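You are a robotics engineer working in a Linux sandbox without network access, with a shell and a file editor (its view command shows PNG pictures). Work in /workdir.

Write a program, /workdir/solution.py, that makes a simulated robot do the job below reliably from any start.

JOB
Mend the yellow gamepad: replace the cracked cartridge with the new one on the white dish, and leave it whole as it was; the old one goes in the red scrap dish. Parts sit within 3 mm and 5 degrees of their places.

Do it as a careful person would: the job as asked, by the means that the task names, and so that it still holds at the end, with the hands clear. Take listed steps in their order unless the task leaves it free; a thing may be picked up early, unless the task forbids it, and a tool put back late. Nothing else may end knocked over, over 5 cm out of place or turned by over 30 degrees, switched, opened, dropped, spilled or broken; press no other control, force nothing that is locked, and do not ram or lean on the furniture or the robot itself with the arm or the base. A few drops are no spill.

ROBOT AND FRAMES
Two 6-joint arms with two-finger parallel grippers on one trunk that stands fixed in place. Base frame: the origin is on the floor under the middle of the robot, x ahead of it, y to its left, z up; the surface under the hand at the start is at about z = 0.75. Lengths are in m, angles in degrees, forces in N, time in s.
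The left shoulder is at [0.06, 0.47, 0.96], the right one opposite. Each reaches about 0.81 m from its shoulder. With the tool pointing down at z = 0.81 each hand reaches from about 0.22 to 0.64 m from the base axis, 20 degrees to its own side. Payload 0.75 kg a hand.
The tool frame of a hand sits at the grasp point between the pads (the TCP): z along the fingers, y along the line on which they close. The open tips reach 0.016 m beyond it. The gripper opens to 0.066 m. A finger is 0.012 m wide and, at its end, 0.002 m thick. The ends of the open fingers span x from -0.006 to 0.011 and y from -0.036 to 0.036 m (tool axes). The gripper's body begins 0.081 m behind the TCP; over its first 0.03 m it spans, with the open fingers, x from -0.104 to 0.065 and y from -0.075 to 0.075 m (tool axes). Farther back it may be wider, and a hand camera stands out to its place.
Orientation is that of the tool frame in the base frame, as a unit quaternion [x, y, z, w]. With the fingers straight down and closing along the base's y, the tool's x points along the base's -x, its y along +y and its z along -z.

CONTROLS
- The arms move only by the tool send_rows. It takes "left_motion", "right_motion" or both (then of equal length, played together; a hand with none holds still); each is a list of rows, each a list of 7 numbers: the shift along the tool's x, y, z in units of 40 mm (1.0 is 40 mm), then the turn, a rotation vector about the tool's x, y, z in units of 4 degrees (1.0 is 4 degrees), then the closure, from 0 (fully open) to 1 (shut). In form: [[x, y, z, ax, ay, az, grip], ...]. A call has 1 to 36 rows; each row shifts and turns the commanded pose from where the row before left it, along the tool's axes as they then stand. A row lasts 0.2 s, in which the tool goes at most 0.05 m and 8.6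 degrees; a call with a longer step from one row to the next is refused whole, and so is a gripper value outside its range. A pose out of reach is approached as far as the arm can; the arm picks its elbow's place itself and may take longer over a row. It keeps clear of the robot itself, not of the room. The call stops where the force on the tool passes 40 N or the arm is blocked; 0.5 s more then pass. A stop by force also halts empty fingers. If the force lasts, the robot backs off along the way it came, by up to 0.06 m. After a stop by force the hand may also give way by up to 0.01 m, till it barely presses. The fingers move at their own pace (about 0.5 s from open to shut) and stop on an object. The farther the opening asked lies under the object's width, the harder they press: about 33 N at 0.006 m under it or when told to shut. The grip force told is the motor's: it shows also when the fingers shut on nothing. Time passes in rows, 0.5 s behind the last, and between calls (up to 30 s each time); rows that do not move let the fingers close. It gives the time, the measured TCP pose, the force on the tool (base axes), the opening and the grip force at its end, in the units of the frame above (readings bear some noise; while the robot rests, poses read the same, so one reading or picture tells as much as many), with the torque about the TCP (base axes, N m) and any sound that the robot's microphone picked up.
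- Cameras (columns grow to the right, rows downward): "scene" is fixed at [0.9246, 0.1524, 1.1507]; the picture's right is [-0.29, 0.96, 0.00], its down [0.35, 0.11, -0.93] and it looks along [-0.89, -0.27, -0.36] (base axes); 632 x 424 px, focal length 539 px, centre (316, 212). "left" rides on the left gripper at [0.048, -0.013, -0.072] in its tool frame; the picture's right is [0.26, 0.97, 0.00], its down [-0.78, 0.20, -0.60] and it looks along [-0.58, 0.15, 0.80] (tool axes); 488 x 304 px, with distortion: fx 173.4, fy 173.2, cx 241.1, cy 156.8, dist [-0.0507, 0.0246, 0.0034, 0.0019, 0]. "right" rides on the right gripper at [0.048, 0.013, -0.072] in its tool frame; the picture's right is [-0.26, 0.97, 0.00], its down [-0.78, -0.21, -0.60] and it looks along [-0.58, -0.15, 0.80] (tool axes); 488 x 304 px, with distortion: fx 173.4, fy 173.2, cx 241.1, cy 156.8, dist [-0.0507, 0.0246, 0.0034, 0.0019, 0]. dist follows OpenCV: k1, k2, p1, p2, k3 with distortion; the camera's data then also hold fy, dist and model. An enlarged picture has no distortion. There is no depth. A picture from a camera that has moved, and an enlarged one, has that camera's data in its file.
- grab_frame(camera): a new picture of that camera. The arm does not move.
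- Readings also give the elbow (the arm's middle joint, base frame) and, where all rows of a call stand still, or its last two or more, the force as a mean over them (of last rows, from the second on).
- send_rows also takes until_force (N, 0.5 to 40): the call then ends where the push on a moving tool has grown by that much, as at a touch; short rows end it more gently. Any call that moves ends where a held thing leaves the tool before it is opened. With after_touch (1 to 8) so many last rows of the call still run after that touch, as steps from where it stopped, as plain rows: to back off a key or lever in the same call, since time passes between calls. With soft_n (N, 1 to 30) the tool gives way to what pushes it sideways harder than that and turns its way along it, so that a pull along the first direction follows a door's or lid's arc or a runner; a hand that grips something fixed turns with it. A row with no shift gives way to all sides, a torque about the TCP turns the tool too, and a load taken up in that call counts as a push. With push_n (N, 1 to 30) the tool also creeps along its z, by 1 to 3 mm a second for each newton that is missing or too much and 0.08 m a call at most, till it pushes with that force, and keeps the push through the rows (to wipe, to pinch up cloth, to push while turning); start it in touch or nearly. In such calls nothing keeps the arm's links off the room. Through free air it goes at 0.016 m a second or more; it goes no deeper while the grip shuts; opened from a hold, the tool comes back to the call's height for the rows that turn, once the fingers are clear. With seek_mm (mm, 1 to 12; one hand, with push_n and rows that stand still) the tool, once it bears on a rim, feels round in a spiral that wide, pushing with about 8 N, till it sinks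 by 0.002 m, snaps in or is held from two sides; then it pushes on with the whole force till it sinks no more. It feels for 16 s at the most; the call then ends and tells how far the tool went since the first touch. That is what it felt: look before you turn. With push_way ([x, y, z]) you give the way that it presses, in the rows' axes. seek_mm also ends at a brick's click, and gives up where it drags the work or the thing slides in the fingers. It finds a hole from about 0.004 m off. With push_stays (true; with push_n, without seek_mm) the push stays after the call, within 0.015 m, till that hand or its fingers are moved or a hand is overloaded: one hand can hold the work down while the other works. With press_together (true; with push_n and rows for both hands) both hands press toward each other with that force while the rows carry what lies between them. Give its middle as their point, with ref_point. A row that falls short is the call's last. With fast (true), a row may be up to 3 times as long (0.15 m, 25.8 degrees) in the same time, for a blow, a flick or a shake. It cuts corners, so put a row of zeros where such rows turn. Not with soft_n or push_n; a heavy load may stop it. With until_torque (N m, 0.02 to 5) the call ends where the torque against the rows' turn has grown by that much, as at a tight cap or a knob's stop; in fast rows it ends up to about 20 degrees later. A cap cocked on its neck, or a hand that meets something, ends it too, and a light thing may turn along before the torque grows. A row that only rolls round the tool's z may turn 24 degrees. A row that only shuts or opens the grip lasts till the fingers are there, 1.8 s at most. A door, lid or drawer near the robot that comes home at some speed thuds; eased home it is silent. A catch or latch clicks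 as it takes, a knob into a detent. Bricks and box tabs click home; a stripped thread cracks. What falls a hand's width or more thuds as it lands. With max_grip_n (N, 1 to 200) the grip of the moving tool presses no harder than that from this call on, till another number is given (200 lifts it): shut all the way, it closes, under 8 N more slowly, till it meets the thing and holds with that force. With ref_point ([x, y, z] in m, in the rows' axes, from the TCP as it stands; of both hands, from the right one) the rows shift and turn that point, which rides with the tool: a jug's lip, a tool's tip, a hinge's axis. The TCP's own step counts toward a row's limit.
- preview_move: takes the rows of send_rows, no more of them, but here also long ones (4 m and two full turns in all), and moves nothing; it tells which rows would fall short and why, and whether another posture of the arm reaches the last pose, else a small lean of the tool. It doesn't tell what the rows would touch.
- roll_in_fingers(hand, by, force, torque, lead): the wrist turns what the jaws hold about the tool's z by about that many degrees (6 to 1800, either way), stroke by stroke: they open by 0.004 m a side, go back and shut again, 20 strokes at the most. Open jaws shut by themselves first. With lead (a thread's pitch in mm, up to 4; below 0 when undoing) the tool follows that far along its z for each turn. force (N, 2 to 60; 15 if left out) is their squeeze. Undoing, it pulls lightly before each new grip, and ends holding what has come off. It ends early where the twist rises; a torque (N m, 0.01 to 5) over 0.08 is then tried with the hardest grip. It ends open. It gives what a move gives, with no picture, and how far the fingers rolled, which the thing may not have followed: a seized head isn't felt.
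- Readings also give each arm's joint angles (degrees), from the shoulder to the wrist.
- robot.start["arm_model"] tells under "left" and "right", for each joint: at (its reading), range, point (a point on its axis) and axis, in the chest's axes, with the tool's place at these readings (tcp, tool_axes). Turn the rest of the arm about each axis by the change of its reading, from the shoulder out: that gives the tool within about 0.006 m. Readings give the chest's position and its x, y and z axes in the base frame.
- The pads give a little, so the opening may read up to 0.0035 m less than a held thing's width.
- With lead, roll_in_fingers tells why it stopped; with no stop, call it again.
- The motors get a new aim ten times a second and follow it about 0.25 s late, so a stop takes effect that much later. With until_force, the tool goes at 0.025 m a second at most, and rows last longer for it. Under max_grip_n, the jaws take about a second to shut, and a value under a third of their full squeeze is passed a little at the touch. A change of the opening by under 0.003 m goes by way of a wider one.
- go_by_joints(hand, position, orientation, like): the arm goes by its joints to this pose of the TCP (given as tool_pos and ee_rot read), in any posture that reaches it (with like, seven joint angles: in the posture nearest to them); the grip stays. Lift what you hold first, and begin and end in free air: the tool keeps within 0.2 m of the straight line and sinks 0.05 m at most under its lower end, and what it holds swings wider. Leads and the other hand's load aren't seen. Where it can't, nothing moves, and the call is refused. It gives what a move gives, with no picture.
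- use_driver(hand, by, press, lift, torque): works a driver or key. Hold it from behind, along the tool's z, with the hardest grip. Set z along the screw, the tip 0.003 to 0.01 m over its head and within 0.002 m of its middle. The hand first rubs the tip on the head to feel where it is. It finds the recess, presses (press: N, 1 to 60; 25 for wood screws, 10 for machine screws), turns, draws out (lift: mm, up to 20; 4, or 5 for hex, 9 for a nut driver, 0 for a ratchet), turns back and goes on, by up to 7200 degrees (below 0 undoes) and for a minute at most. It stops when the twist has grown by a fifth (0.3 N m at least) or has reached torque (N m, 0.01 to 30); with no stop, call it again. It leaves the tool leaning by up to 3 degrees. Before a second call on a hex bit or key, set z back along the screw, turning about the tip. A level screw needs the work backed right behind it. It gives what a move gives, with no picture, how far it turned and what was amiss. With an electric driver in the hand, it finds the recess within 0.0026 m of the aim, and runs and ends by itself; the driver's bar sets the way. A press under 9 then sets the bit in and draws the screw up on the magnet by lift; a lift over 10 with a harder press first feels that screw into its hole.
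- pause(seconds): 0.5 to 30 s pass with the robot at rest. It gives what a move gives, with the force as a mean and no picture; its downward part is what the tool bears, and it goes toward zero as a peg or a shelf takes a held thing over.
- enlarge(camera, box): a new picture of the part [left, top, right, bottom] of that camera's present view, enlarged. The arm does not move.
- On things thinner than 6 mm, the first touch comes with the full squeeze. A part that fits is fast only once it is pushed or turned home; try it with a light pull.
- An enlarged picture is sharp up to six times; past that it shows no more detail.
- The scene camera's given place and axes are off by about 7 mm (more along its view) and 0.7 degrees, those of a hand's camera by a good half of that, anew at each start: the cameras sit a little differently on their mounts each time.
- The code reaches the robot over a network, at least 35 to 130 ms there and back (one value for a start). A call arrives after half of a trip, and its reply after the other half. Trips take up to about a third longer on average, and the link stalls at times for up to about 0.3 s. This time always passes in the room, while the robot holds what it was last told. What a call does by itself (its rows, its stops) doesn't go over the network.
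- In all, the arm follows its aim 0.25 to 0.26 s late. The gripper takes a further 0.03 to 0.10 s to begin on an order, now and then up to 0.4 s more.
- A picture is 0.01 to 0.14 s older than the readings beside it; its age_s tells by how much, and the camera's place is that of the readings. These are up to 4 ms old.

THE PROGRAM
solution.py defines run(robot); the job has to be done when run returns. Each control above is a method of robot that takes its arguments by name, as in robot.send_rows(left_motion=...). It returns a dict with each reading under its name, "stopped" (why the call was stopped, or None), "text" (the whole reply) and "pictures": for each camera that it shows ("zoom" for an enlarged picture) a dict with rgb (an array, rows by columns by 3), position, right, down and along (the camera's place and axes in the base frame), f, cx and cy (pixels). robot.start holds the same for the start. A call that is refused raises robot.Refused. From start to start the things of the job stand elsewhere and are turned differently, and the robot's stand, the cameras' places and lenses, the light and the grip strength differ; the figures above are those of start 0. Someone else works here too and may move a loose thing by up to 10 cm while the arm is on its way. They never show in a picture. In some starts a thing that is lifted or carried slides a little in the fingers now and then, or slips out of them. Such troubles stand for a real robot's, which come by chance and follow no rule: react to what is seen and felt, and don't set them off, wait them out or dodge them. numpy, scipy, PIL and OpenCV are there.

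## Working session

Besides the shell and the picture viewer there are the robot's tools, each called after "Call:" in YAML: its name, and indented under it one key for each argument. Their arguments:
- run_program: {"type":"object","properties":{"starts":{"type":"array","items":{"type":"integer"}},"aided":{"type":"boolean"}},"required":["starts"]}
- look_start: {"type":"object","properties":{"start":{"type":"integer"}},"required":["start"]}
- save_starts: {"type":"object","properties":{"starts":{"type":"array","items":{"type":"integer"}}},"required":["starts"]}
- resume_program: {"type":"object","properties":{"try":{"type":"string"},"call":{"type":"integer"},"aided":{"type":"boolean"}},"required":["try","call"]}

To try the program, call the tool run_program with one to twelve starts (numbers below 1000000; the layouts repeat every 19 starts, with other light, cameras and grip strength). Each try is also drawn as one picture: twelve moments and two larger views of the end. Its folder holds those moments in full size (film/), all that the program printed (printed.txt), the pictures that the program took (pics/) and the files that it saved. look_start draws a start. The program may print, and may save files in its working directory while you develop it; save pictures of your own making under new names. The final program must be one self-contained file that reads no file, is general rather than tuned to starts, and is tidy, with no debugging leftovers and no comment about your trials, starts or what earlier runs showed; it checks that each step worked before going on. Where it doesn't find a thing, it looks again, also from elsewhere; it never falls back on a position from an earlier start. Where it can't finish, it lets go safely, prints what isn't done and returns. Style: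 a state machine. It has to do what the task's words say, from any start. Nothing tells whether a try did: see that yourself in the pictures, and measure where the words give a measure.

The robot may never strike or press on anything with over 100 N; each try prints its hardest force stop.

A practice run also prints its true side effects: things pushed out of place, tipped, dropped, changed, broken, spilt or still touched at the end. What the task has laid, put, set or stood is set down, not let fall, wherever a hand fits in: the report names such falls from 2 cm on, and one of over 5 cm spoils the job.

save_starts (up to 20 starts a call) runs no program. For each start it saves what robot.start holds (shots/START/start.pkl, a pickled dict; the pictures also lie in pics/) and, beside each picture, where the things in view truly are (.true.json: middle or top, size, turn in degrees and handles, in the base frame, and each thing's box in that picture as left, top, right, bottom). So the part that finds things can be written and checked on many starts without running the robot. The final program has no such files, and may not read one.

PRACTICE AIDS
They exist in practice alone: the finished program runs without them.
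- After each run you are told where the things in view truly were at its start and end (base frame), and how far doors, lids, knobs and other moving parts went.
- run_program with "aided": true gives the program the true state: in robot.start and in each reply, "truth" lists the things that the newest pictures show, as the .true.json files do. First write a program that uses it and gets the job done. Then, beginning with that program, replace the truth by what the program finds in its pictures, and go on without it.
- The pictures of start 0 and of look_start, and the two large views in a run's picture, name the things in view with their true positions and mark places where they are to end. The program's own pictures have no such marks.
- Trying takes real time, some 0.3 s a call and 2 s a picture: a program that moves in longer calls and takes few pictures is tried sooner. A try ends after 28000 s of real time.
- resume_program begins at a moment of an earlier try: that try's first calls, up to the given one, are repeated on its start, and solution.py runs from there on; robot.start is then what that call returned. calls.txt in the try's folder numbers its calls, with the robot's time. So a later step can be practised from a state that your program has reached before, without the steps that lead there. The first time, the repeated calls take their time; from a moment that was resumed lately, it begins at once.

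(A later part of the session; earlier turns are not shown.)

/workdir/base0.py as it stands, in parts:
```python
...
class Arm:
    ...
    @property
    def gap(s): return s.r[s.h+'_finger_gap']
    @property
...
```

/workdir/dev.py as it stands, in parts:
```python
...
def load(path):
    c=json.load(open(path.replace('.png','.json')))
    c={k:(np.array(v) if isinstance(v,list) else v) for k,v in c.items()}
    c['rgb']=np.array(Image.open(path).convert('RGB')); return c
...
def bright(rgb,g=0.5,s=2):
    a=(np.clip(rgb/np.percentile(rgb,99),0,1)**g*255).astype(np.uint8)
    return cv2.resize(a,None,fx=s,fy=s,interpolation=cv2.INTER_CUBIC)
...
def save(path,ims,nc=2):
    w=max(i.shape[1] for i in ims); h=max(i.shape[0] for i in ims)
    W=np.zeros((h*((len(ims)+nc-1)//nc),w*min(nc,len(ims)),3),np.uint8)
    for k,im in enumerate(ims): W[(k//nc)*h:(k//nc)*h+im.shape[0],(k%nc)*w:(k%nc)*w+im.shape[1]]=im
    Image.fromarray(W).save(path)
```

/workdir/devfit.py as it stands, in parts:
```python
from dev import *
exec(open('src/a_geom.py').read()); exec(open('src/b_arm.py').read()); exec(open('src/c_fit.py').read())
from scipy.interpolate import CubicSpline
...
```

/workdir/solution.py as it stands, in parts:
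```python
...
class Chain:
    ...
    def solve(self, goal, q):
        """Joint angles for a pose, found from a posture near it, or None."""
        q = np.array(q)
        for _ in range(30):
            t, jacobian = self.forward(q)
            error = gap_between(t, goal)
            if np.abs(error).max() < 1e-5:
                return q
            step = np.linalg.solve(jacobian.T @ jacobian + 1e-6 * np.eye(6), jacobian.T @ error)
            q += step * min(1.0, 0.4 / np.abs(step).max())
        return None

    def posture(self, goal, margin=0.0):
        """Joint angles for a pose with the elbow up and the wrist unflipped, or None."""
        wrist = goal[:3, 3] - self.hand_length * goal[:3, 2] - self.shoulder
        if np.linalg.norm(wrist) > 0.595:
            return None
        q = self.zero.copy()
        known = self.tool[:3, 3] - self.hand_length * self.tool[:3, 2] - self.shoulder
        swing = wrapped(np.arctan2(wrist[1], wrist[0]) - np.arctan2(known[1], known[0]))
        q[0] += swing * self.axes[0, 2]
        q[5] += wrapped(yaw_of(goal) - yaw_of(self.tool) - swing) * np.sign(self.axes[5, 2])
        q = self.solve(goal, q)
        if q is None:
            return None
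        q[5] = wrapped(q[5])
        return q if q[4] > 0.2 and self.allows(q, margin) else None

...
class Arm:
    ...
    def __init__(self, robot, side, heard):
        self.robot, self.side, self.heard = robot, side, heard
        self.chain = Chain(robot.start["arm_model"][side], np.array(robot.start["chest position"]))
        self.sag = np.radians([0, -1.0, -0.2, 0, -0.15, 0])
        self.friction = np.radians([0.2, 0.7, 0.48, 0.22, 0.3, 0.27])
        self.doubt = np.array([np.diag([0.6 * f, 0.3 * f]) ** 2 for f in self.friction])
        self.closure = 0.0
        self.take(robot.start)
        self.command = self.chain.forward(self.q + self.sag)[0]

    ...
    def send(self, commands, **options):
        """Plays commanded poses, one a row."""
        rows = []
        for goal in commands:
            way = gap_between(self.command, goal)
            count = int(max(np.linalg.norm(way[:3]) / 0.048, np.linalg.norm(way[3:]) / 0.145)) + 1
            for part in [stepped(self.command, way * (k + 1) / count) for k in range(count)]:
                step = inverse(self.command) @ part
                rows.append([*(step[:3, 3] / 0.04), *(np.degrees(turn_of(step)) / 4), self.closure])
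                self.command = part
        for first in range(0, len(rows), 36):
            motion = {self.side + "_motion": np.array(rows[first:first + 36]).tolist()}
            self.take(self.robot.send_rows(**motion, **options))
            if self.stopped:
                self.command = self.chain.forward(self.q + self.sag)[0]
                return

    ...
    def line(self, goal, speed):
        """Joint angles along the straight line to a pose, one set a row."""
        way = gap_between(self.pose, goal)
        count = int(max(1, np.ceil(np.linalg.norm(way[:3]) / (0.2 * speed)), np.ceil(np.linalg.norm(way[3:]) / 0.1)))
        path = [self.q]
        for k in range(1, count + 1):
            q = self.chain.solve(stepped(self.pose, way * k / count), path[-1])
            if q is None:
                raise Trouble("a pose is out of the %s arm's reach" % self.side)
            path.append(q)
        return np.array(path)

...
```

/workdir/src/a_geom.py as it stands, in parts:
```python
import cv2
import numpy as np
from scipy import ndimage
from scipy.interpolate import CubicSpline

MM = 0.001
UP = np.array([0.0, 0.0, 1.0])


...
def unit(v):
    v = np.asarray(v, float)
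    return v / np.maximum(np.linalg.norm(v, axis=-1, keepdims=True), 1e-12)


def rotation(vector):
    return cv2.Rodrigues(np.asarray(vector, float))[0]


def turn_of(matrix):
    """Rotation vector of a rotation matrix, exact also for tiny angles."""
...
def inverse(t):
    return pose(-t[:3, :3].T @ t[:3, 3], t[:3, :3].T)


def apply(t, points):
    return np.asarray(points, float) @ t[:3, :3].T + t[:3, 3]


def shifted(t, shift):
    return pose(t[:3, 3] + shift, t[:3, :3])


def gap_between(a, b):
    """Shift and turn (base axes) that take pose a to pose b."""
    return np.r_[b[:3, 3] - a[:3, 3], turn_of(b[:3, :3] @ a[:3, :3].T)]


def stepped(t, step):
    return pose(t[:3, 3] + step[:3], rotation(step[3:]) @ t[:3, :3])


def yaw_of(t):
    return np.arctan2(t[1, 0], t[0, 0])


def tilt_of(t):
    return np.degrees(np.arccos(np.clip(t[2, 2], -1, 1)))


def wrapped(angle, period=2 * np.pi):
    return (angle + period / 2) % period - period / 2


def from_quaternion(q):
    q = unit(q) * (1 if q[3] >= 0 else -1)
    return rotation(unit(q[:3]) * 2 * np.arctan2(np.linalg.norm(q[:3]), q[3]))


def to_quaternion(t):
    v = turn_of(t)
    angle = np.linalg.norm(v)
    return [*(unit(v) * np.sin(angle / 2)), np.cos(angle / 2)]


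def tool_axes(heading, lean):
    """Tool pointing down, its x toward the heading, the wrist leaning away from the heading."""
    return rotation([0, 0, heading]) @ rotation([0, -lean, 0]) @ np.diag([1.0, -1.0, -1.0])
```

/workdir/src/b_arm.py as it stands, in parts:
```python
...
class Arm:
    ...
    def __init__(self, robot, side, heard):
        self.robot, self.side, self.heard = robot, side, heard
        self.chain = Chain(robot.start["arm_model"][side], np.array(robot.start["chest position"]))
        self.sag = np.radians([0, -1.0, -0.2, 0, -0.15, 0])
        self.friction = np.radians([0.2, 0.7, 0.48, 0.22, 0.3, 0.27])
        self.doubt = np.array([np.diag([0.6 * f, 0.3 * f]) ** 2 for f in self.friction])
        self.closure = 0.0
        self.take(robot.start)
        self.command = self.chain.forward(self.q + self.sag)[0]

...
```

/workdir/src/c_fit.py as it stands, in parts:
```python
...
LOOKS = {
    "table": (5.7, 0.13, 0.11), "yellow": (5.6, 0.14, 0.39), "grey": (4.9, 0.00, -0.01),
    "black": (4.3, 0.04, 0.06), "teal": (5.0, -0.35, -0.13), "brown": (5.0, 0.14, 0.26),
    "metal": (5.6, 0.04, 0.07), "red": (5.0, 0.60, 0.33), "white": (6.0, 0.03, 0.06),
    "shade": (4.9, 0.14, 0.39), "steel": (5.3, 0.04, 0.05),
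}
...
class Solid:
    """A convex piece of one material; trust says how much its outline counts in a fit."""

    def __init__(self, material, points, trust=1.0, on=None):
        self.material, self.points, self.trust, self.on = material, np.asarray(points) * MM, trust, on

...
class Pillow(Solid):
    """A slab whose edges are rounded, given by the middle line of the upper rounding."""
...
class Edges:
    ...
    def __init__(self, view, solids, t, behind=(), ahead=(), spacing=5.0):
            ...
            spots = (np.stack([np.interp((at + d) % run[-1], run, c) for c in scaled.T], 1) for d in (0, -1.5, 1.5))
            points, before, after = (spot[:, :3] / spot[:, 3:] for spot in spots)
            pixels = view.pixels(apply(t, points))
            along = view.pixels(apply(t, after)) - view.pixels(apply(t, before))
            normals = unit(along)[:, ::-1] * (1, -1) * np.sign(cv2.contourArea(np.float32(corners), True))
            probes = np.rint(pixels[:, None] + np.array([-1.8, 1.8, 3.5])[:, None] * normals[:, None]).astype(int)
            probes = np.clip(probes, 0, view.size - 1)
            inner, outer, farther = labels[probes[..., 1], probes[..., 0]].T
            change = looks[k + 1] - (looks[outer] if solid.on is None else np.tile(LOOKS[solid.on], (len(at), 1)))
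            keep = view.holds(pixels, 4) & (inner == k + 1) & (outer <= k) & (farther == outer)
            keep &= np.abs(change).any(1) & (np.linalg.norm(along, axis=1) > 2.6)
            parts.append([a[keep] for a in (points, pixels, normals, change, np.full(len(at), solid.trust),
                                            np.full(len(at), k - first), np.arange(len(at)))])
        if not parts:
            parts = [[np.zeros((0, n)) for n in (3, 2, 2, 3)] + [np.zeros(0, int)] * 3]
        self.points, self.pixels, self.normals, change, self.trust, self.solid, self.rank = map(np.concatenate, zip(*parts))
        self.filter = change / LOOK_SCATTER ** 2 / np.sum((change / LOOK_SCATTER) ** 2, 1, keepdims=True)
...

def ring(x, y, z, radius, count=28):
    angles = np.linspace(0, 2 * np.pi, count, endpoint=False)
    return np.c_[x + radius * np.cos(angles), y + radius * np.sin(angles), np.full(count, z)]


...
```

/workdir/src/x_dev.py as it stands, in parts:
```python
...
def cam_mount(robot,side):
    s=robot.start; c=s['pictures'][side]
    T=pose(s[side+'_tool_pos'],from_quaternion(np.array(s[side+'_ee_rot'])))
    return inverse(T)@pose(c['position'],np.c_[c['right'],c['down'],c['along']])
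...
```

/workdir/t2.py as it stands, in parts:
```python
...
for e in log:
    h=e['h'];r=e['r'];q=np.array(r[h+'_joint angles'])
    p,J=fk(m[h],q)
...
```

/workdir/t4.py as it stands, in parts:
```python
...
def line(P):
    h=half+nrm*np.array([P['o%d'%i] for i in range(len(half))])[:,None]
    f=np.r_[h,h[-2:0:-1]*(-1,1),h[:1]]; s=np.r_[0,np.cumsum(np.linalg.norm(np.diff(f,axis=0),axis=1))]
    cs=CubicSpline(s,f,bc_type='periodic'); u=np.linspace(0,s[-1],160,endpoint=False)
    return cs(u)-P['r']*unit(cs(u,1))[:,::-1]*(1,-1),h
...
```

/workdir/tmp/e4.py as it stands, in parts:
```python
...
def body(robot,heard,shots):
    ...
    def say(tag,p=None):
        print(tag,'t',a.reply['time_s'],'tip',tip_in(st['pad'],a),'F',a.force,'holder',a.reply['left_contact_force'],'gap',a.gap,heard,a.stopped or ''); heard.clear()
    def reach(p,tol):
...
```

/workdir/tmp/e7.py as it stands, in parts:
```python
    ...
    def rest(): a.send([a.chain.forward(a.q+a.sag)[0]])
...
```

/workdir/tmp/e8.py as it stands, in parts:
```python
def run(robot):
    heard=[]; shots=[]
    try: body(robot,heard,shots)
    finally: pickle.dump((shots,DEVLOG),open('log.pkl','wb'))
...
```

View /workdir/tmp/a.png

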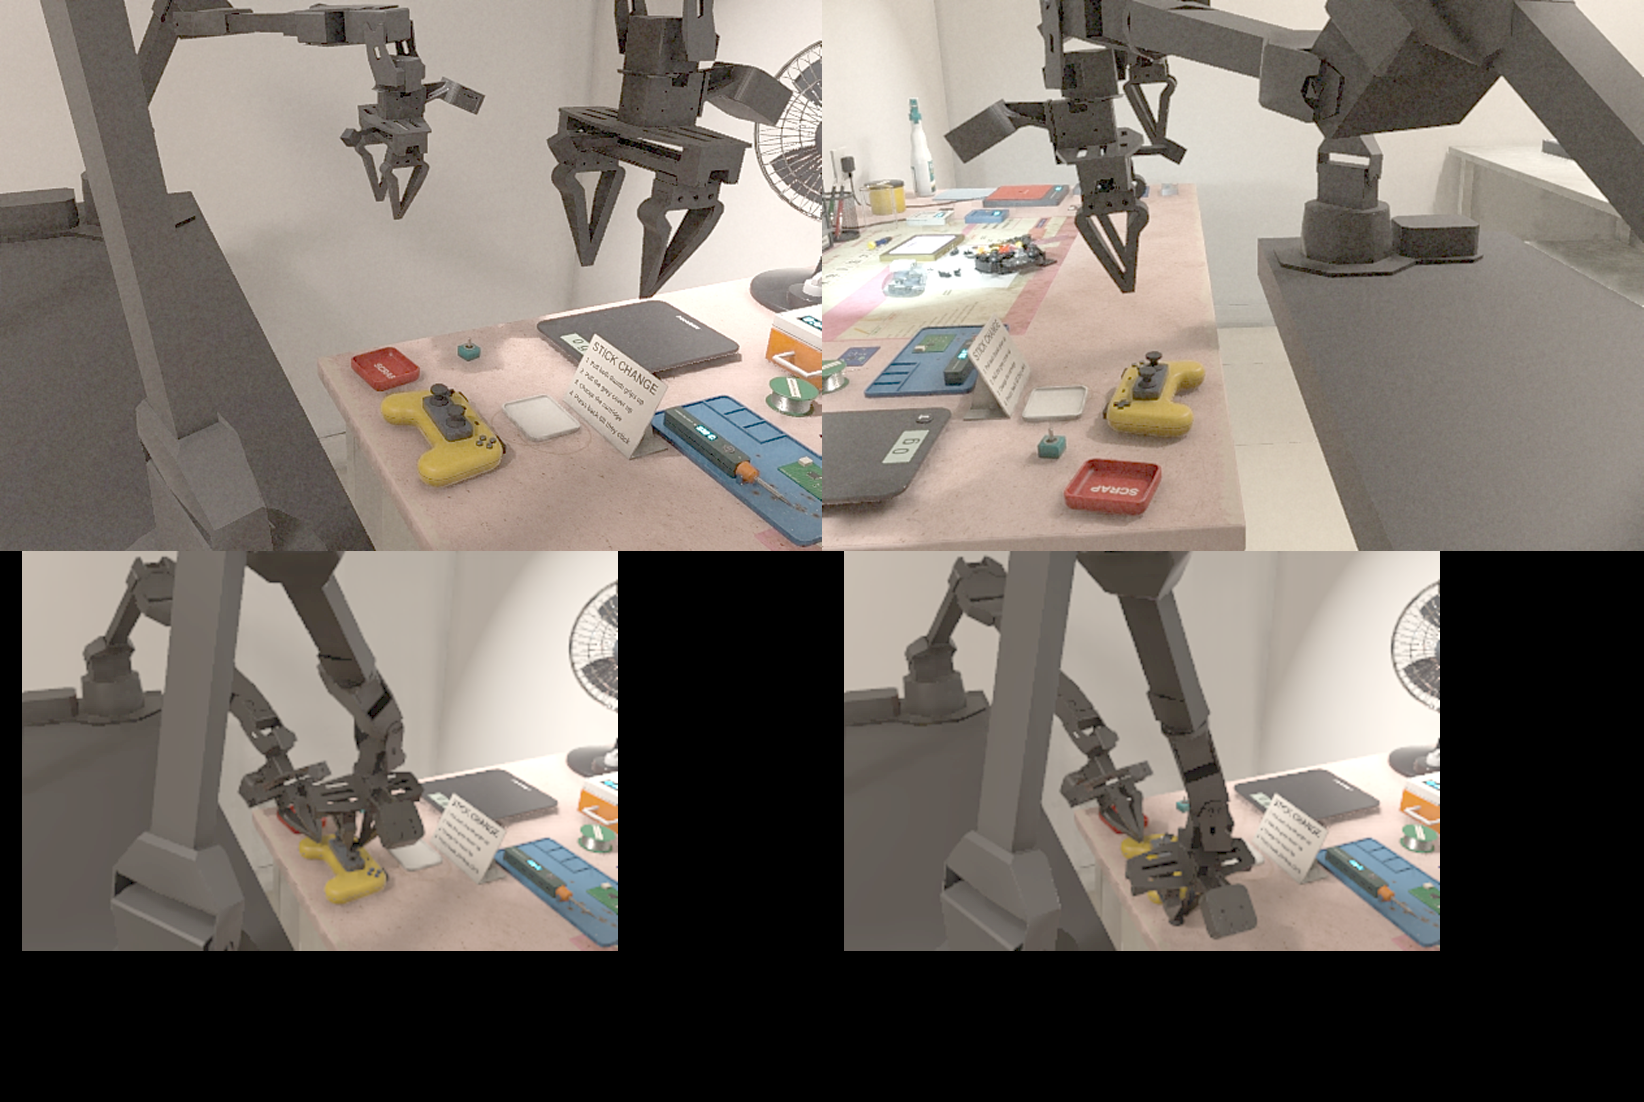

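```bash
cd /workdir; cat > t10.py <<'EOF'
from devfit import *
A=[];B=[]
for k,pts in ((0,[(40,196),(300,222)]),(10,[(436/1.3,268/1.3),(566/1.3,548/1.3)]),(3,[(195/1.3,195/1.3),(375/1.3,548/1.3)])):
    c=load(f'shots/{k}/pics/000_scene.png')
    for u,v in pts:
        r=unit(c['right']*(u-c['cx'])/c['f']+c['down']*(v-c['cy'])/c['f']+c['along']); n=unit([r[2],-r[0]]); A.append(n); B.append(n@c['position'][[0,2]])
        print(k,[(z,round(float(c['position'][0]+r[0]*(z-c['position'][2])/r[2]),3)) for z in (0.79,0.81,0.83,0.85)])
print(np.linalg.lstsq(np.array(A),np.array(B),rcond=None)[0]*1000)
import subprocess
print(subprocess.run("ls runs/*/pics/*zoom.png | wc -l; ls runs/00[1-9]*/pics | head -80",shell=True,capture_output=True,text=True).stdout.replace('\n',' '))
ims=[]
for k in (3,10,6,16):
    c=load(f'shots/{k}/pics/000_scene.png')
    for t in json.load(open(f'shots/{k}/pics/000_scene.true.json'))['things']:
        if t['name']=='red scrap dish' and 'box' in t:
            l,tp,r,b=t['box']; ims.append(cv2.resize(bright(c['rgb'],0.6,1)[max(tp-5,0):b+5,max(l-5,0):r+5],None,fx=5,fy=5,interpolation=cv2.INTER_CUBIC))
save('tmp/a.png',ims,4)
EOF
python t10.py
```

```text
0 [(0.79, 0.111), (0.81, 0.156), (0.83, 0.201), (0.85, 0.246)]
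0 [(0.79, 0.089), (0.81, 0.135), (0.83, 0.182), (0.85, 0.228)]
10 [(0.79, 0.197), (0.81, 0.204), (0.83, 0.21), (0.85, 0.217)]
10 [(0.79, 0.171), (0.81, 0.179), (0.83, 0.187), (0.85, 0.195)]
3 [(0.79, 0.175), (0.81, 0.169), (0.83, 0.162), (0.85, 0.156)]
3 [(0.79, 0.188), (0.81, 0.181), (0.83, 0.174), (0.85, 0.168)]
[181.68 818.07]
538 runs/002_start1/pics: 000_left.json 000_left.png 000_right.json 000_right.png 000_scene.json 000_scene.png  runs/003_start3/pics: 000_left.json 000_left.png 000_right.json 000_right.png 000_scene.json 000_scene.png 001_zoom.json 001_zoom.png 002_zoom.json 002_zoom.png 003_zoom.json 003_zoom.png  runs/004_start3/pics: 000_left.json 000_left.png 000_right.json 000_right.png 000_scene.json 000_scene.png 087_right.json 087_right.png  runs/005_start3/pics: 000_left.json 000_left.png 000_right.json 000_right.png 000_scene.json 000_scene.png 004_right.json 004_right.png 005_zoom.json 005_zoom.png 009_right.json 009_right.png 010_zoom.json 010_zoom.png 012_zoom.json 012_zoom.png 014_zoom.json 014_zoom.png 015_zoom.json 015_zoom.png  runs/006_start3/pics: 000_left.json 000_left.png 000_right.json 000_right.png 000_scene.json 000_scene.png 004_zoom.json 004_zoom.png 008_zoom.json 008_zoom.png 010_zoom.json 010_zoom.png 011_zoom.json 011_zoom.png 023_zoom.json 023_zoom.png 024_zoom.json 024_zoom.png  runs/007_start3/pics: 000_left.json 000_left.png 000_right.json 000_right.png 000_scene.json 
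```

View /workdir/tmp/a.png

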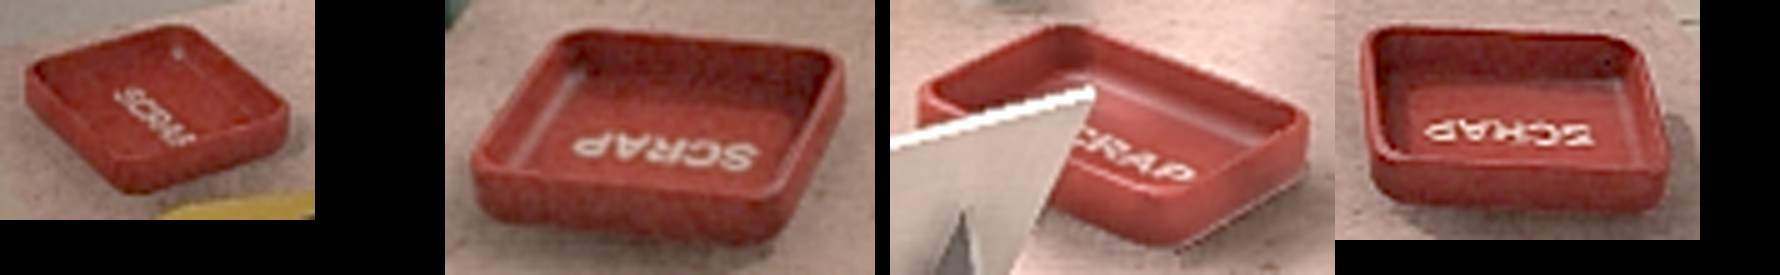

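```bash
cd /workdir; mkdir -p old; cp -r src old/src1
python - <<'EOF'
s=open('src/a_geom.py').read()
s=s.replace('''import cv2
import numpy as np
from scipy import ndimage
from scipy.interpolate import CubicSpline

MM = 0.001
UP = np.array([0.0, 0.0, 1.0])
''','''"""Mends the yellow gamepad: grips and cover off, cracked cartridge to the scrap dish, new one in, all snapped back.

The arms' readings are too rough for this, so every grasp and every fit is steered by the hand cameras: the parts'
shapes are laid on the edges in enlarged pictures. Poses are 4 x 4 matrices; a hand's pose is that of the point
between its fingertips, and a thing's pose that of the middle of its foot.
"""
from enum import Enum, auto

import cv2
import numpy as np
from scipy import ndimage
from scipy.interpolate import CubicSpline

MM = 0.001
DEG = np.pi / 180
UP = np.array([0.0, 0.0, 1.0])
TABLE_Z = 0.75


class Trouble(Exception):
    """A step did not work out."""


class Moved(Trouble):
    """A thing was found again, but elsewhere."""
''')
s=s.replace('''def yaw_of(t):
    return np.arctan2(t[1, 0], t[0, 0])


def tilt_of(t):
    return np.degrees(np.arccos(np.clip(t[2, 2], -1, 1)))
''','''def raised(t, height):
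    return shifted(t, UP * height)


def yaw_of(t):
    return np.arctan2(t[..., 1, 0], t[..., 0, 0])


def size_of(vectors):
    return np.linalg.norm(vectors, axis=-1)
''')
open('src/a_geom.py','w').write(s)
EOF
cat > src/b_arm.py <<'EOF'


# ---------------------------------------------------------------- arms

TIP = np.array([2.5, 0.0, 16.0]) * MM      # the point between the fingertips, in the tool frame
FULL_GAP = 0.066


class Chain:
    """Kinematics of one arm, in the base frame."""

    JOINTS = [0, 1, 3, 4, 5, 6]

    def __init__(self, model, chest):
        self.zero = np.radians(model["at"])[self.JOINTS]
        self.limits = np.radians(model["range"])[self.JOINTS]
        self.points = np.array(model["point"])[self.JOINTS] + chest
        self.axes = unit(np.array(model["axis"])[self.JOINTS])
        u, _, vt = np.linalg.svd(np.array(model["tool_axes"]).T)
        self.tip = pose(np.array(model["tcp"]) + chest, u @ vt) @ pose(TIP)
        self.shoulder = self.points[1]
        self.wrist = apply(inverse(self.tip), self.points[4])

    def forward(self, q):
        """The hand's pose and the Jacobian."""
        t, points, axes = np.eye(4), [], []
        for point, axis, angle in zip(self.points, self.axes, q - self.zero):
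            points.append(apply(t, point))
            axes.append(t[:3, :3] @ axis)
            r = rotation(axis * angle)
            t = t @ pose(point - r @ point, r)
        t = t @ self.tip
        return t, np.c_[np.cross(axes, t[:3, 3] - np.array(points)), axes].T

    def solve(self, goal, q):
        """Joint angles for a pose, found from a posture near it, or None."""
        q = np.array(q)
        for _ in range(30):
            t, jacobian = self.forward(q)
            error = gap_between(t, goal)
            if np.abs(error).max() < 1e-5:
                return q
            step = np.linalg.solve(jacobian.T @ jacobian + 1e-6 * np.eye(6), jacobian.T @ error)
            q += step * min(1.0, 0.4 / np.abs(step).max())
        return None

    def posture(self, goal, margin=0.0):
        """Joint angles for a pose with the elbow up and the wrist unflipped, or None."""
        wrist, known = self.stretch(goal), self.stretch(self.tip)
        if size_of(wrist) > 0.595:
            return None
        q = self.zero.copy()
        swing = wrapped(np.arctan2(wrist[1], wrist[0]) - np.arctan2(known[1], known[0]))
        q[0] += swing * self.axes[0, 2]
        q[5] += wrapped(yaw_of(goal) - yaw_of(self.tip) - swing) * np.sign(self.axes[5, 2])
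        q = self.solve(goal, q)
        if q is None:
            return None
        q[5] = wrapped(q[5])
        return q if q[4] > 0.2 and self.allows(q, margin) else None

    def allows(self, q, margin=0.0):
        return bool(np.all((q >= self.limits[:, 0] + margin) & (q <= self.limits[:, 1] - margin)))

    def stretch(self, poses):
        """The way from the shoulder to the wrist."""
        return poses[..., :3, :3] @ self.wrist + poses[..., :3, 3] - self.shoulder


class Arm:
    """Moves one arm, leading each joint by its sag and its friction; twist and offset correct its readings."""

    SCATTER = np.radians([0.08, 0.1, 0.12, 0.2, 0.2, 0.2])
    ROW_TURNS = np.array([0.07, 0.07, 0.07, 0.12, 0.1, 0.13])

    def __init__(self, robot, side, heard):
        self.robot, self.side, self.heard = robot, side, heard
        self.chain = Chain(robot.start["arm_model"][side], np.array(robot.start["chest position"]))
        self.sag = np.radians([0, -1.0, -0.2, 0, -0.15, 0])
        self.friction = np.radians([0.2, 0.7, 0.48, 0.22, 0.3, 0.27])
        self.doubt = np.array([np.diag([0.6 * f, 0.3 * f]) ** 2 for f in self.friction])
        self.twist, self.offset = np.eye(3), np.zeros(3)
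        self.closure = 0.0
        self.note(robot.start)
        self.command, self.aligned = self.slack(), False

    @property
    def pose(self):
        return self.corrected(self.reading)

    def corrected(self, t):
        return pose(t[:3, 3] + self.offset, self.twist @ t[:3, :3])

    def as_read(self, t):
        return pose(t[:3, 3] - self.offset, self.twist.T @ t[:3, :3])

    def anchor(self, seen, known):
        """Corrects the readings so that a thing seen at one pose comes out at the other."""
        true = known @ inverse(seen) @ self.pose
        self.twist, self.offset = true[:3, :3] @ self.reading[:3, :3].T, true[:3, 3] - self.reading[:3, 3]

    def slack(self):
        """The command under which the arm stays where it is and presses on nothing."""
        return self.chain.forward(self.q + self.sag)[0]

    def note(self, reply):
        """Takes the readings and the sounds of a reply."""
        side = self.side
        read = pose(reply[side + "_tool_pos"], from_quaternion(np.array(reply[side + "_ee_rot"]))) @ pose(TIP)
        told = np.radians(reply[side + "_joint angles"])[Chain.JOINTS]
        t, jacobian = self.chain.forward(told)
        scatter = np.repeat([0.04 * MM, 8e-4], 3)
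        rows = np.r_[jacobian / scatter[:, None], np.eye(6) / 5e-4]
        self.q = told + np.linalg.lstsq(rows, np.r_[gap_between(t, read) / scatter, np.zeros(6)], rcond=None)[0]
        self.reading = self.chain.forward(self.q)[0]
        self.gap = reply[side + "_finger_gap"]
        self.force = np.array(reply[side + "_contact_force"])
        self.heard += [line[7:] for line in reply["text"].split("\n") if line.startswith("heard: ")]

    def send(self, commands):
        """Plays commanded poses, one a row."""
        rows = []
        for goal in commands:
            way = gap_between(self.command, goal)
            count = int(max(size_of(way[:3]) / 0.045, size_of(way[3:]) / 0.145)) + 1
            for part in [stepped(self.command, way * (k + 1) / count) for k in range(count)]:
                step = pose(TIP) @ inverse(self.command) @ part @ pose(-TIP)
                rows.append([*(step[:3, 3] / 0.04), *(turn_of(step) / (4 * DEG)), self.closure])
                self.command = part
        for first in range(0, len(rows), 36):
            reply = self.robot.send_rows(**{self.side + "_motion": np.array(rows[first:first + 36]).tolist()})
            self.note(reply)
            if reply["stopped"]:
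                self.command, self.aligned = self.slack(), False
                raise Trouble("the %s arm stopped: %s" % (self.side, reply["stopped"]))

    def align(self):
        """Makes the commanded pose known exactly, as it is not at first and after a stop; for free air."""
        goal = self.slack()
        tool = goal @ pose(-TIP)
        self.note(self.robot.go_by_joints(hand=self.side, position=tool[:3, 3].tolist(),
                                          orientation=[float(v) for v in to_quaternion(tool)]))
        self.command, self.aligned = goal, True

    def relax(self):
        self.send([self.slack()])

    def open_to(self, gap):
        self.closure = float(np.clip(1 - gap / FULL_GAP, 0, 1))
        self.send([self.command])

    def follow(self, poses, speed, free=True):
        """Passes through poses, each joint led by its friction; at the end the lead is taken off."""
        path, times = [self.q], [0.0]
        for last, goal in zip([self.pose, *poses], poses):
            q = self.chain.solve(self.as_read(goal), path[-1])
            if q is None or not self.chain.allows(q):
                raise Trouble("a pose is out of the %s arm's reach" % self.side)
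            rows = max(size_of(goal[:3, 3] - last[:3, 3]) / (0.2 * speed), *(np.abs(q - path[-1]) / self.ROW_TURNS))
            path.append(q)
            times.append(times[-1] + rows + 1e-6)
        ticks = np.linspace(0, times[-1], int(times[-1]) + 2)
        path = np.array([np.interp(ticks, times, joint) for joint in np.transpose(path)]).T
        sense = np.clip(np.diff(path, axis=0) / (0.02 * DEG), -1, 1)
        aims = [path[0] + sense[0] * self.friction, *(path[1:] + sense * self.friction)]
        self.send([self.chain.forward(q + self.sag)[0] for q in [*aims, aims[-1], path[-1]]])
        if free:
            self.learn(path, sense[-1])

    def move(self, goal, speed=0.06, free=True):
        """Goes straight to a pose nearby."""
        way = gap_between(self.pose, goal)
        count = int(size_of(way[:3]) / 0.008) + 1
        self.follow([stepped(self.pose, way * (k + 1) / count) for k in range(count)], speed, free)

    def settle(self, goal, tolerance):
        """Goes to a pose again and again, till it is there."""
        for _ in range(6):
            if np.abs(gap_between(self.pose, goal)[:3]).max() < tolerance:
                return
            self.move(goal, 0.05)
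        if np.abs(gap_between(self.pose, goal)[:3]).max() > 2.5 * tolerance:
            raise Trouble("the %s arm does not get to its place" % self.side)

    def touch_down(self, goal):
        """Sinks step by step till it bears on something, which is to be at about this pose."""
        self.move(raised(goal, 9 * MM), 0.04)
        idle = self.force[2]
        for height in np.arange(3, -19, -3) * MM:
            self.move(raised(goal, height), 0.02, free=False)
            lag, push = self.pose[2, 3] - goal[2, 3] - height, self.force[2] - idle
            if lag > 4 * MM or (lag > 1.5 * MM and push > 3):
                break
        else:
            raise Trouble("the %s hand finds nothing to bear on" % self.side)
        if self.pose[2, 3] - goal[2, 3] > 10 * MM:
            raise Trouble("something is in the %s hand's way" % self.side)

    def route(self, goal):
        """Poses on the way to a far goal: the tip goes straight, and the hand turns as when all joints turn evenly."""
        q = self.chain.posture(self.as_read(goal))
        if q is None:
            raise Trouble("a pose is out of the %s arm's reach" % self.side)
        count = int(max(size_of(goal[:3, 3] - self.pose[:3, 3]) / 0.008, np.abs(q - self.q).max() / 0.06)) + 2
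        poses = np.array([self.corrected(self.chain.forward(p)[0]) for p in np.linspace(self.q, q, count)])
        poses[:, :3, 3] = np.linspace(self.pose[:3, 3], goal[:3, 3], count)
        return poses

    def learn(self, path, sense):
        """Improves sag and friction by where a move through free air came to rest."""
        drift = 0.4 * size_of((path[-1] - path[0])[:3]) * self.friction
        self.doubt[:, 0, 0] += drift ** 2 + (0.01 * DEG) ** 2
        for j, short in enumerate(path[-1] - self.q):
            if abs(sense[j]) == 1:
                row = np.array([1, sense[j]])
                gain = self.doubt[j] @ row / (row @ self.doubt[j] @ row + self.SCATTER[j] ** 2)
                self.doubt[j] -= np.outer(gain, row @ self.doubt[j])
                self.sag[j] += gain[0] * short
                self.friction[j] = max(self.friction[j] + gain[1] * short, 0.0)
EOF
cat > src/d_shapes.py <<'EOF'


# ---------------------------------------------------------------- shapes (mm)

STICK = 22.0           # either stick's distance from the gamepad's middle
SOCKET_FLOOR, PAD_TOP, GRIP_FOOT, SHAFT_TOP = 19.5, 26.5, 37.5, 47.5
DISH_FLOOR = 4.0
PAD_HALF = [[0, -23.9], [14, -23.8], [26.7, -24.8], [33.4, -28.5], [37.8, -38.1], [44.1, -48.9], [56, -53.4],
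            [69.4, -49.5], [76.3, -36.1], [74.9, -20], [72, 0], [69.1, 18], [64.7, 30.8], [55.6, 37], [42, 39.4],
            [20, 39.9], [0, 39.8]]


def ring(x, y, z, radius, count=28):
    angles = np.linspace(0, 2 * np.pi, count, endpoint=False)
    return np.c_[x + radius * np.cos(angles), y + radius * np.sin(angles), np.full(count, z)]


def oblong(x, y, z, half_x, half_y, radius):
    angles = np.linspace(0, np.pi / 2, 6)
    corner = np.c_[half_x - radius + radius * np.cos(angles), half_y - radius + radius * np.sin(angles)]
    flat = np.r_[corner, corner[::-1] * (-1, 1), -corner, corner[::-1] * (1, -1)]
    return np.c_[flat + (x, y), np.full(len(flat), z)]


def prism(material, shape, low, high, trust=1.0):
    return Solid(material, np.r_[shape + (0, 0, low), shape + (0, 0, high)], trust)


def moved(solids, x, z):
    return [Solid(s.material, s.points / MM + (x, 0, z), s.trust) for s in solids]


def finger_solids(gap):
    tip = np.array([[-4.96, -0.06, 0], [4.96, -0.06, 0], [4.96, 1.69, 0], [-4.96, 1.69, 0]])
    root = np.array([[-14.5, 2.59, -26], [11, 2.59, -26], [9.96, 13.45, -26], [-12.5, 13.45, -26]])
    wedge = np.r_[tip, tip + (root - tip) * 76 / 26]
    knee = np.array([[18, 4, -53], [18, 22, -53], [32, 5, -62], [32, 26, -62], [32, 7, -78], [32, 30, -78],
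                     [-25, 8, -78], [-25, 30, -78]])
    return [Solid("black", (points + (0, gap / MM / 2, 0)) * (1, side, 1), trust)
            for side in (1, -1) for points, trust in ((wedge, 1), (knee, 0))]


def hand_points(gap):
    """Points (m) on the fingers, their rail and the housings at both sides: what may run into things."""
    fingers = [(x, side * (gap / MM / 2 + y), z) for side in (1, -1)
               for half, y, z in ((5, 2, 0), (13, 13, -26), (21, 24, -53), (30, 30, -78)) for x in (-half, half)]
    rail = [(x, y, -97) for x in (-38, 38) for y in (-75, -50, 0, 50, 75)]
    housings = [(x, y, z) for x, z in ((-106, -97), (-106, -130), (-75, -97), (63, -90)) for y in (-30, 0, 30)]
    return np.array(fingers + rail + housings) * MM


def pad_outline(count=160):
    half = np.array(PAD_HALF)
    full = np.r_[half, half[-2::-1] * (-1, 1)]
    run = np.r_[0, np.cumsum(size_of(np.diff(full, axis=0)))]
    curve, at = CubicSpline(run, full, bc_type="periodic"), np.linspace(0, run[-1], count, endpoint=False)
    return curve(at), unit(curve(at, 1))[:, ::-1] * (1, -1)


def shell_solids():
    """The gamepad's shell and buttons: origin on the table between the sticks, x toward the four buttons."""
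    outline, outward = pad_outline()
    solids = [Pillow("yellow", outline - 7.84 * outward, 12.3, PAD_TOP - 7.84, 7.84, 0.3)]
    solids += [prism("black", oblong(-51.18, 22.03, 0, *half, 0.5), PAD_TOP, 29.4)
               for half in ((8.88, 2.9), (2.9, 8.88))]
    solids += [prism("grey", ring(51.18 + x, 21.55 + y, 0, 3.63), PAD_TOP, 28.8)
               for x, y in ((7.51, 0), (-7.51, 0), (0, 7.51), (0, -7.51))]
    return solids + [prism("black", oblong(x, 27.76, 0, 3.22, 1.64, 1.3), PAD_TOP, 27.1) for x in (16.05, -16.05)]


def socket_solids():
    """An empty socket with its contacts; origin in the middle of its floor."""
    return [prism("shade", oblong(0, 0, 0, 11.3, 11.3, 0.1), 7.0, 7.0)] + [
        prism("yellow", ring(x, y, 0, 1.36), 0, 0) for x in (-5, 0, 5) for y in (-5, 0, 5)]


def cartridge_solids(material, sunk=0.0):
    square = oblong(0, 0, 0, 11.03, 11.03, 1.5)
    return [prism(material, square, sunk, 14.3, 0.2), prism(material, square, 13.3, 14.3),
            prism("steel", ring(0, 0, 0, 7.47), 14.95, 15.25), prism("black", ring(0, 0, 0, 5.47), 15.25, 15.25),
            prism("steel", ring(0, 0, 0, 2.18), 16.2, 27.5, 0), prism("metal", ring(0, 0, 0, 2.18), 26.5, 27.5, 0.5)]


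def cover_solids(hole_trust):
    side = oblong(0, 0, 0, 38.05, 14.93, 5.85)
    top = np.r_[side + (0, 0, 9.3), side + (0, 0, 10.3), oblong(0, 0, 10.85, 37.5, 14.39, 5.3)]
    return [prism("grey", side, 0, 9.8, 0.2), Solid("grey", top)] + [
        prism("black", ring(x, 0, 0, 6.39), 10.85, 10.85, hole_trust) for x in (-STICK, STICK)]


def grip_solids():
    cap = np.r_[ring(0, 0, 13.0, 9.72), ring(0, 0, 16.4, 9.72), ring(0, 0, 16.8, 9.36)]
    return [prism("black", ring(0, 0, 0, 10.5), 0, 1.1), prism("black", ring(0, 0, 0, 7.5), 1, 13, 0),
            Solid("black", cap)]


def dish_solids():
    wall = oblong(0, 0, 0, 37.5, 32.5, 9)
    return [Solid("red", np.r_[oblong(0, 0, 0, 34.5, 29.5, 6), wall + (0, 0, 4), wall + (0, 0, 15.5)])]


# ---------------------------------------------------------------- things

class Place(Enum):
    PAD = auto()
    TABLE = auto()
    DISH = auto()
    HAND = auto()


class Thing:
    """Something that stands on the table. Period is the turn after which it looks the same; 0 if it is round."""

    def __init__(self, name, solids, colours, outline, height, middle, period, span):
        self.name, self.solids, self.colours, self.period = name, solids, colours, period
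        self.outline = np.c_[outline[:, :2], np.zeros(len(outline))] * MM
        self.height, self.middle, self.span = height * MM, UP * middle * MM, span * MM
        self.pose, self.place = None, Place.TABLE


class Part(Thing):
    """A thing that the fingers take by its width, their tips so far over its foot.

    Its seat is its pose in the gamepad's frame; from the rim's height over the seat on, it is clear of the gamepad.
    """

    def __init__(self, name, shape, width, gap, hold, rim, snaps):
        super().__init__(name, *shape)
        self.width, self.gap, self.hold, self.rim = np.array([width, gap, hold, rim]) * MM
        self.snaps, self.seat, self.stubborn = snaps, None, False

    def seated(self, x, z):
        self.seat, self.place = pose((x * MM, 0, z * MM)), Place.PAD
        return self

    def grasp(self, turn, lean):
        """The hand's pose in the part's frame."""
        return pose(UP * (self.hold + 5 * MM * abs(np.sin(lean))), tool_axes(turn, lean))


def new_pad():
    return Thing("gamepad", shell_solids(), ["yellow"], pad_outline(40)[0], 30, 30, 2 * np.pi, 180)


def new_dish():
    return Thing("scrap dish", dish_solids(), ["red"], oblong(0, 0, 0, 37.5, 32.5, 9), 16, 10, np.pi, 150)


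def new_grip():
    shape = grip_solids(), ["black", "grey"], ring(0, 0, 0, 10.5, 12), 17, 10, 0, 65
    return Part("thumb grip", shape, 21, 17.8, 9.3, SHAFT_TOP - GRIP_FOOT, True)


def new_cover():
    shape = cover_solids(1), ["black", "grey"], oblong(0, 0, 0, 38, 15, 6), 11, 10, np.pi, 120
    return Part("cover", shape, 30, 28.9, 2.8, SHAFT_TOP - PAD_TOP, True)


def new_cartridge(name, colour):
    shape = cartridge_solids(colour), [colour], oblong(0, 0, 0, 11, 11, 1.5), 28, 12, np.pi / 2, 70
    return Part(name, shape, 22, 20.7, 9.3, PAD_TOP - SOCKET_FLOOR, False)
EOF
python - <<'EOF'
s=open('/workdir/src/c_fit.py').read()
i=s.index('\n\ndef ring(')
s=s[:i]
s=s.replace('''    def __init__(self, material, points, trust=1.0, on=None):
        self.material, self.points, self.trust, self.on = material, np.asarray(points) * MM, trust, on''','''    def __init__(self, material, points, trust=1.0):
        self.material, self.points, self.trust = material, np.asarray(points) * MM, trust''')
s=s.replace("change = looks[k + 1] - (looks[outer] if solid.on is None else np.tile(LOOKS[solid.on], (len(at), 1)))","change = looks[k + 1] - looks[outer]")
open('/workdir/src/c_fit.py','w').write(s)
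EOF
tail -5 src/c_fit.py
```

```text
        self.errors = errors - rows @ step
        self.good = found & (np.abs(self.errors) < 1.5)
        self.solid = np.concatenate([edges.solid for edges, *_ in sets])
        self.count = int(self.good.sum())
        self.share = float(trust @ self.good / trust.sum())
```

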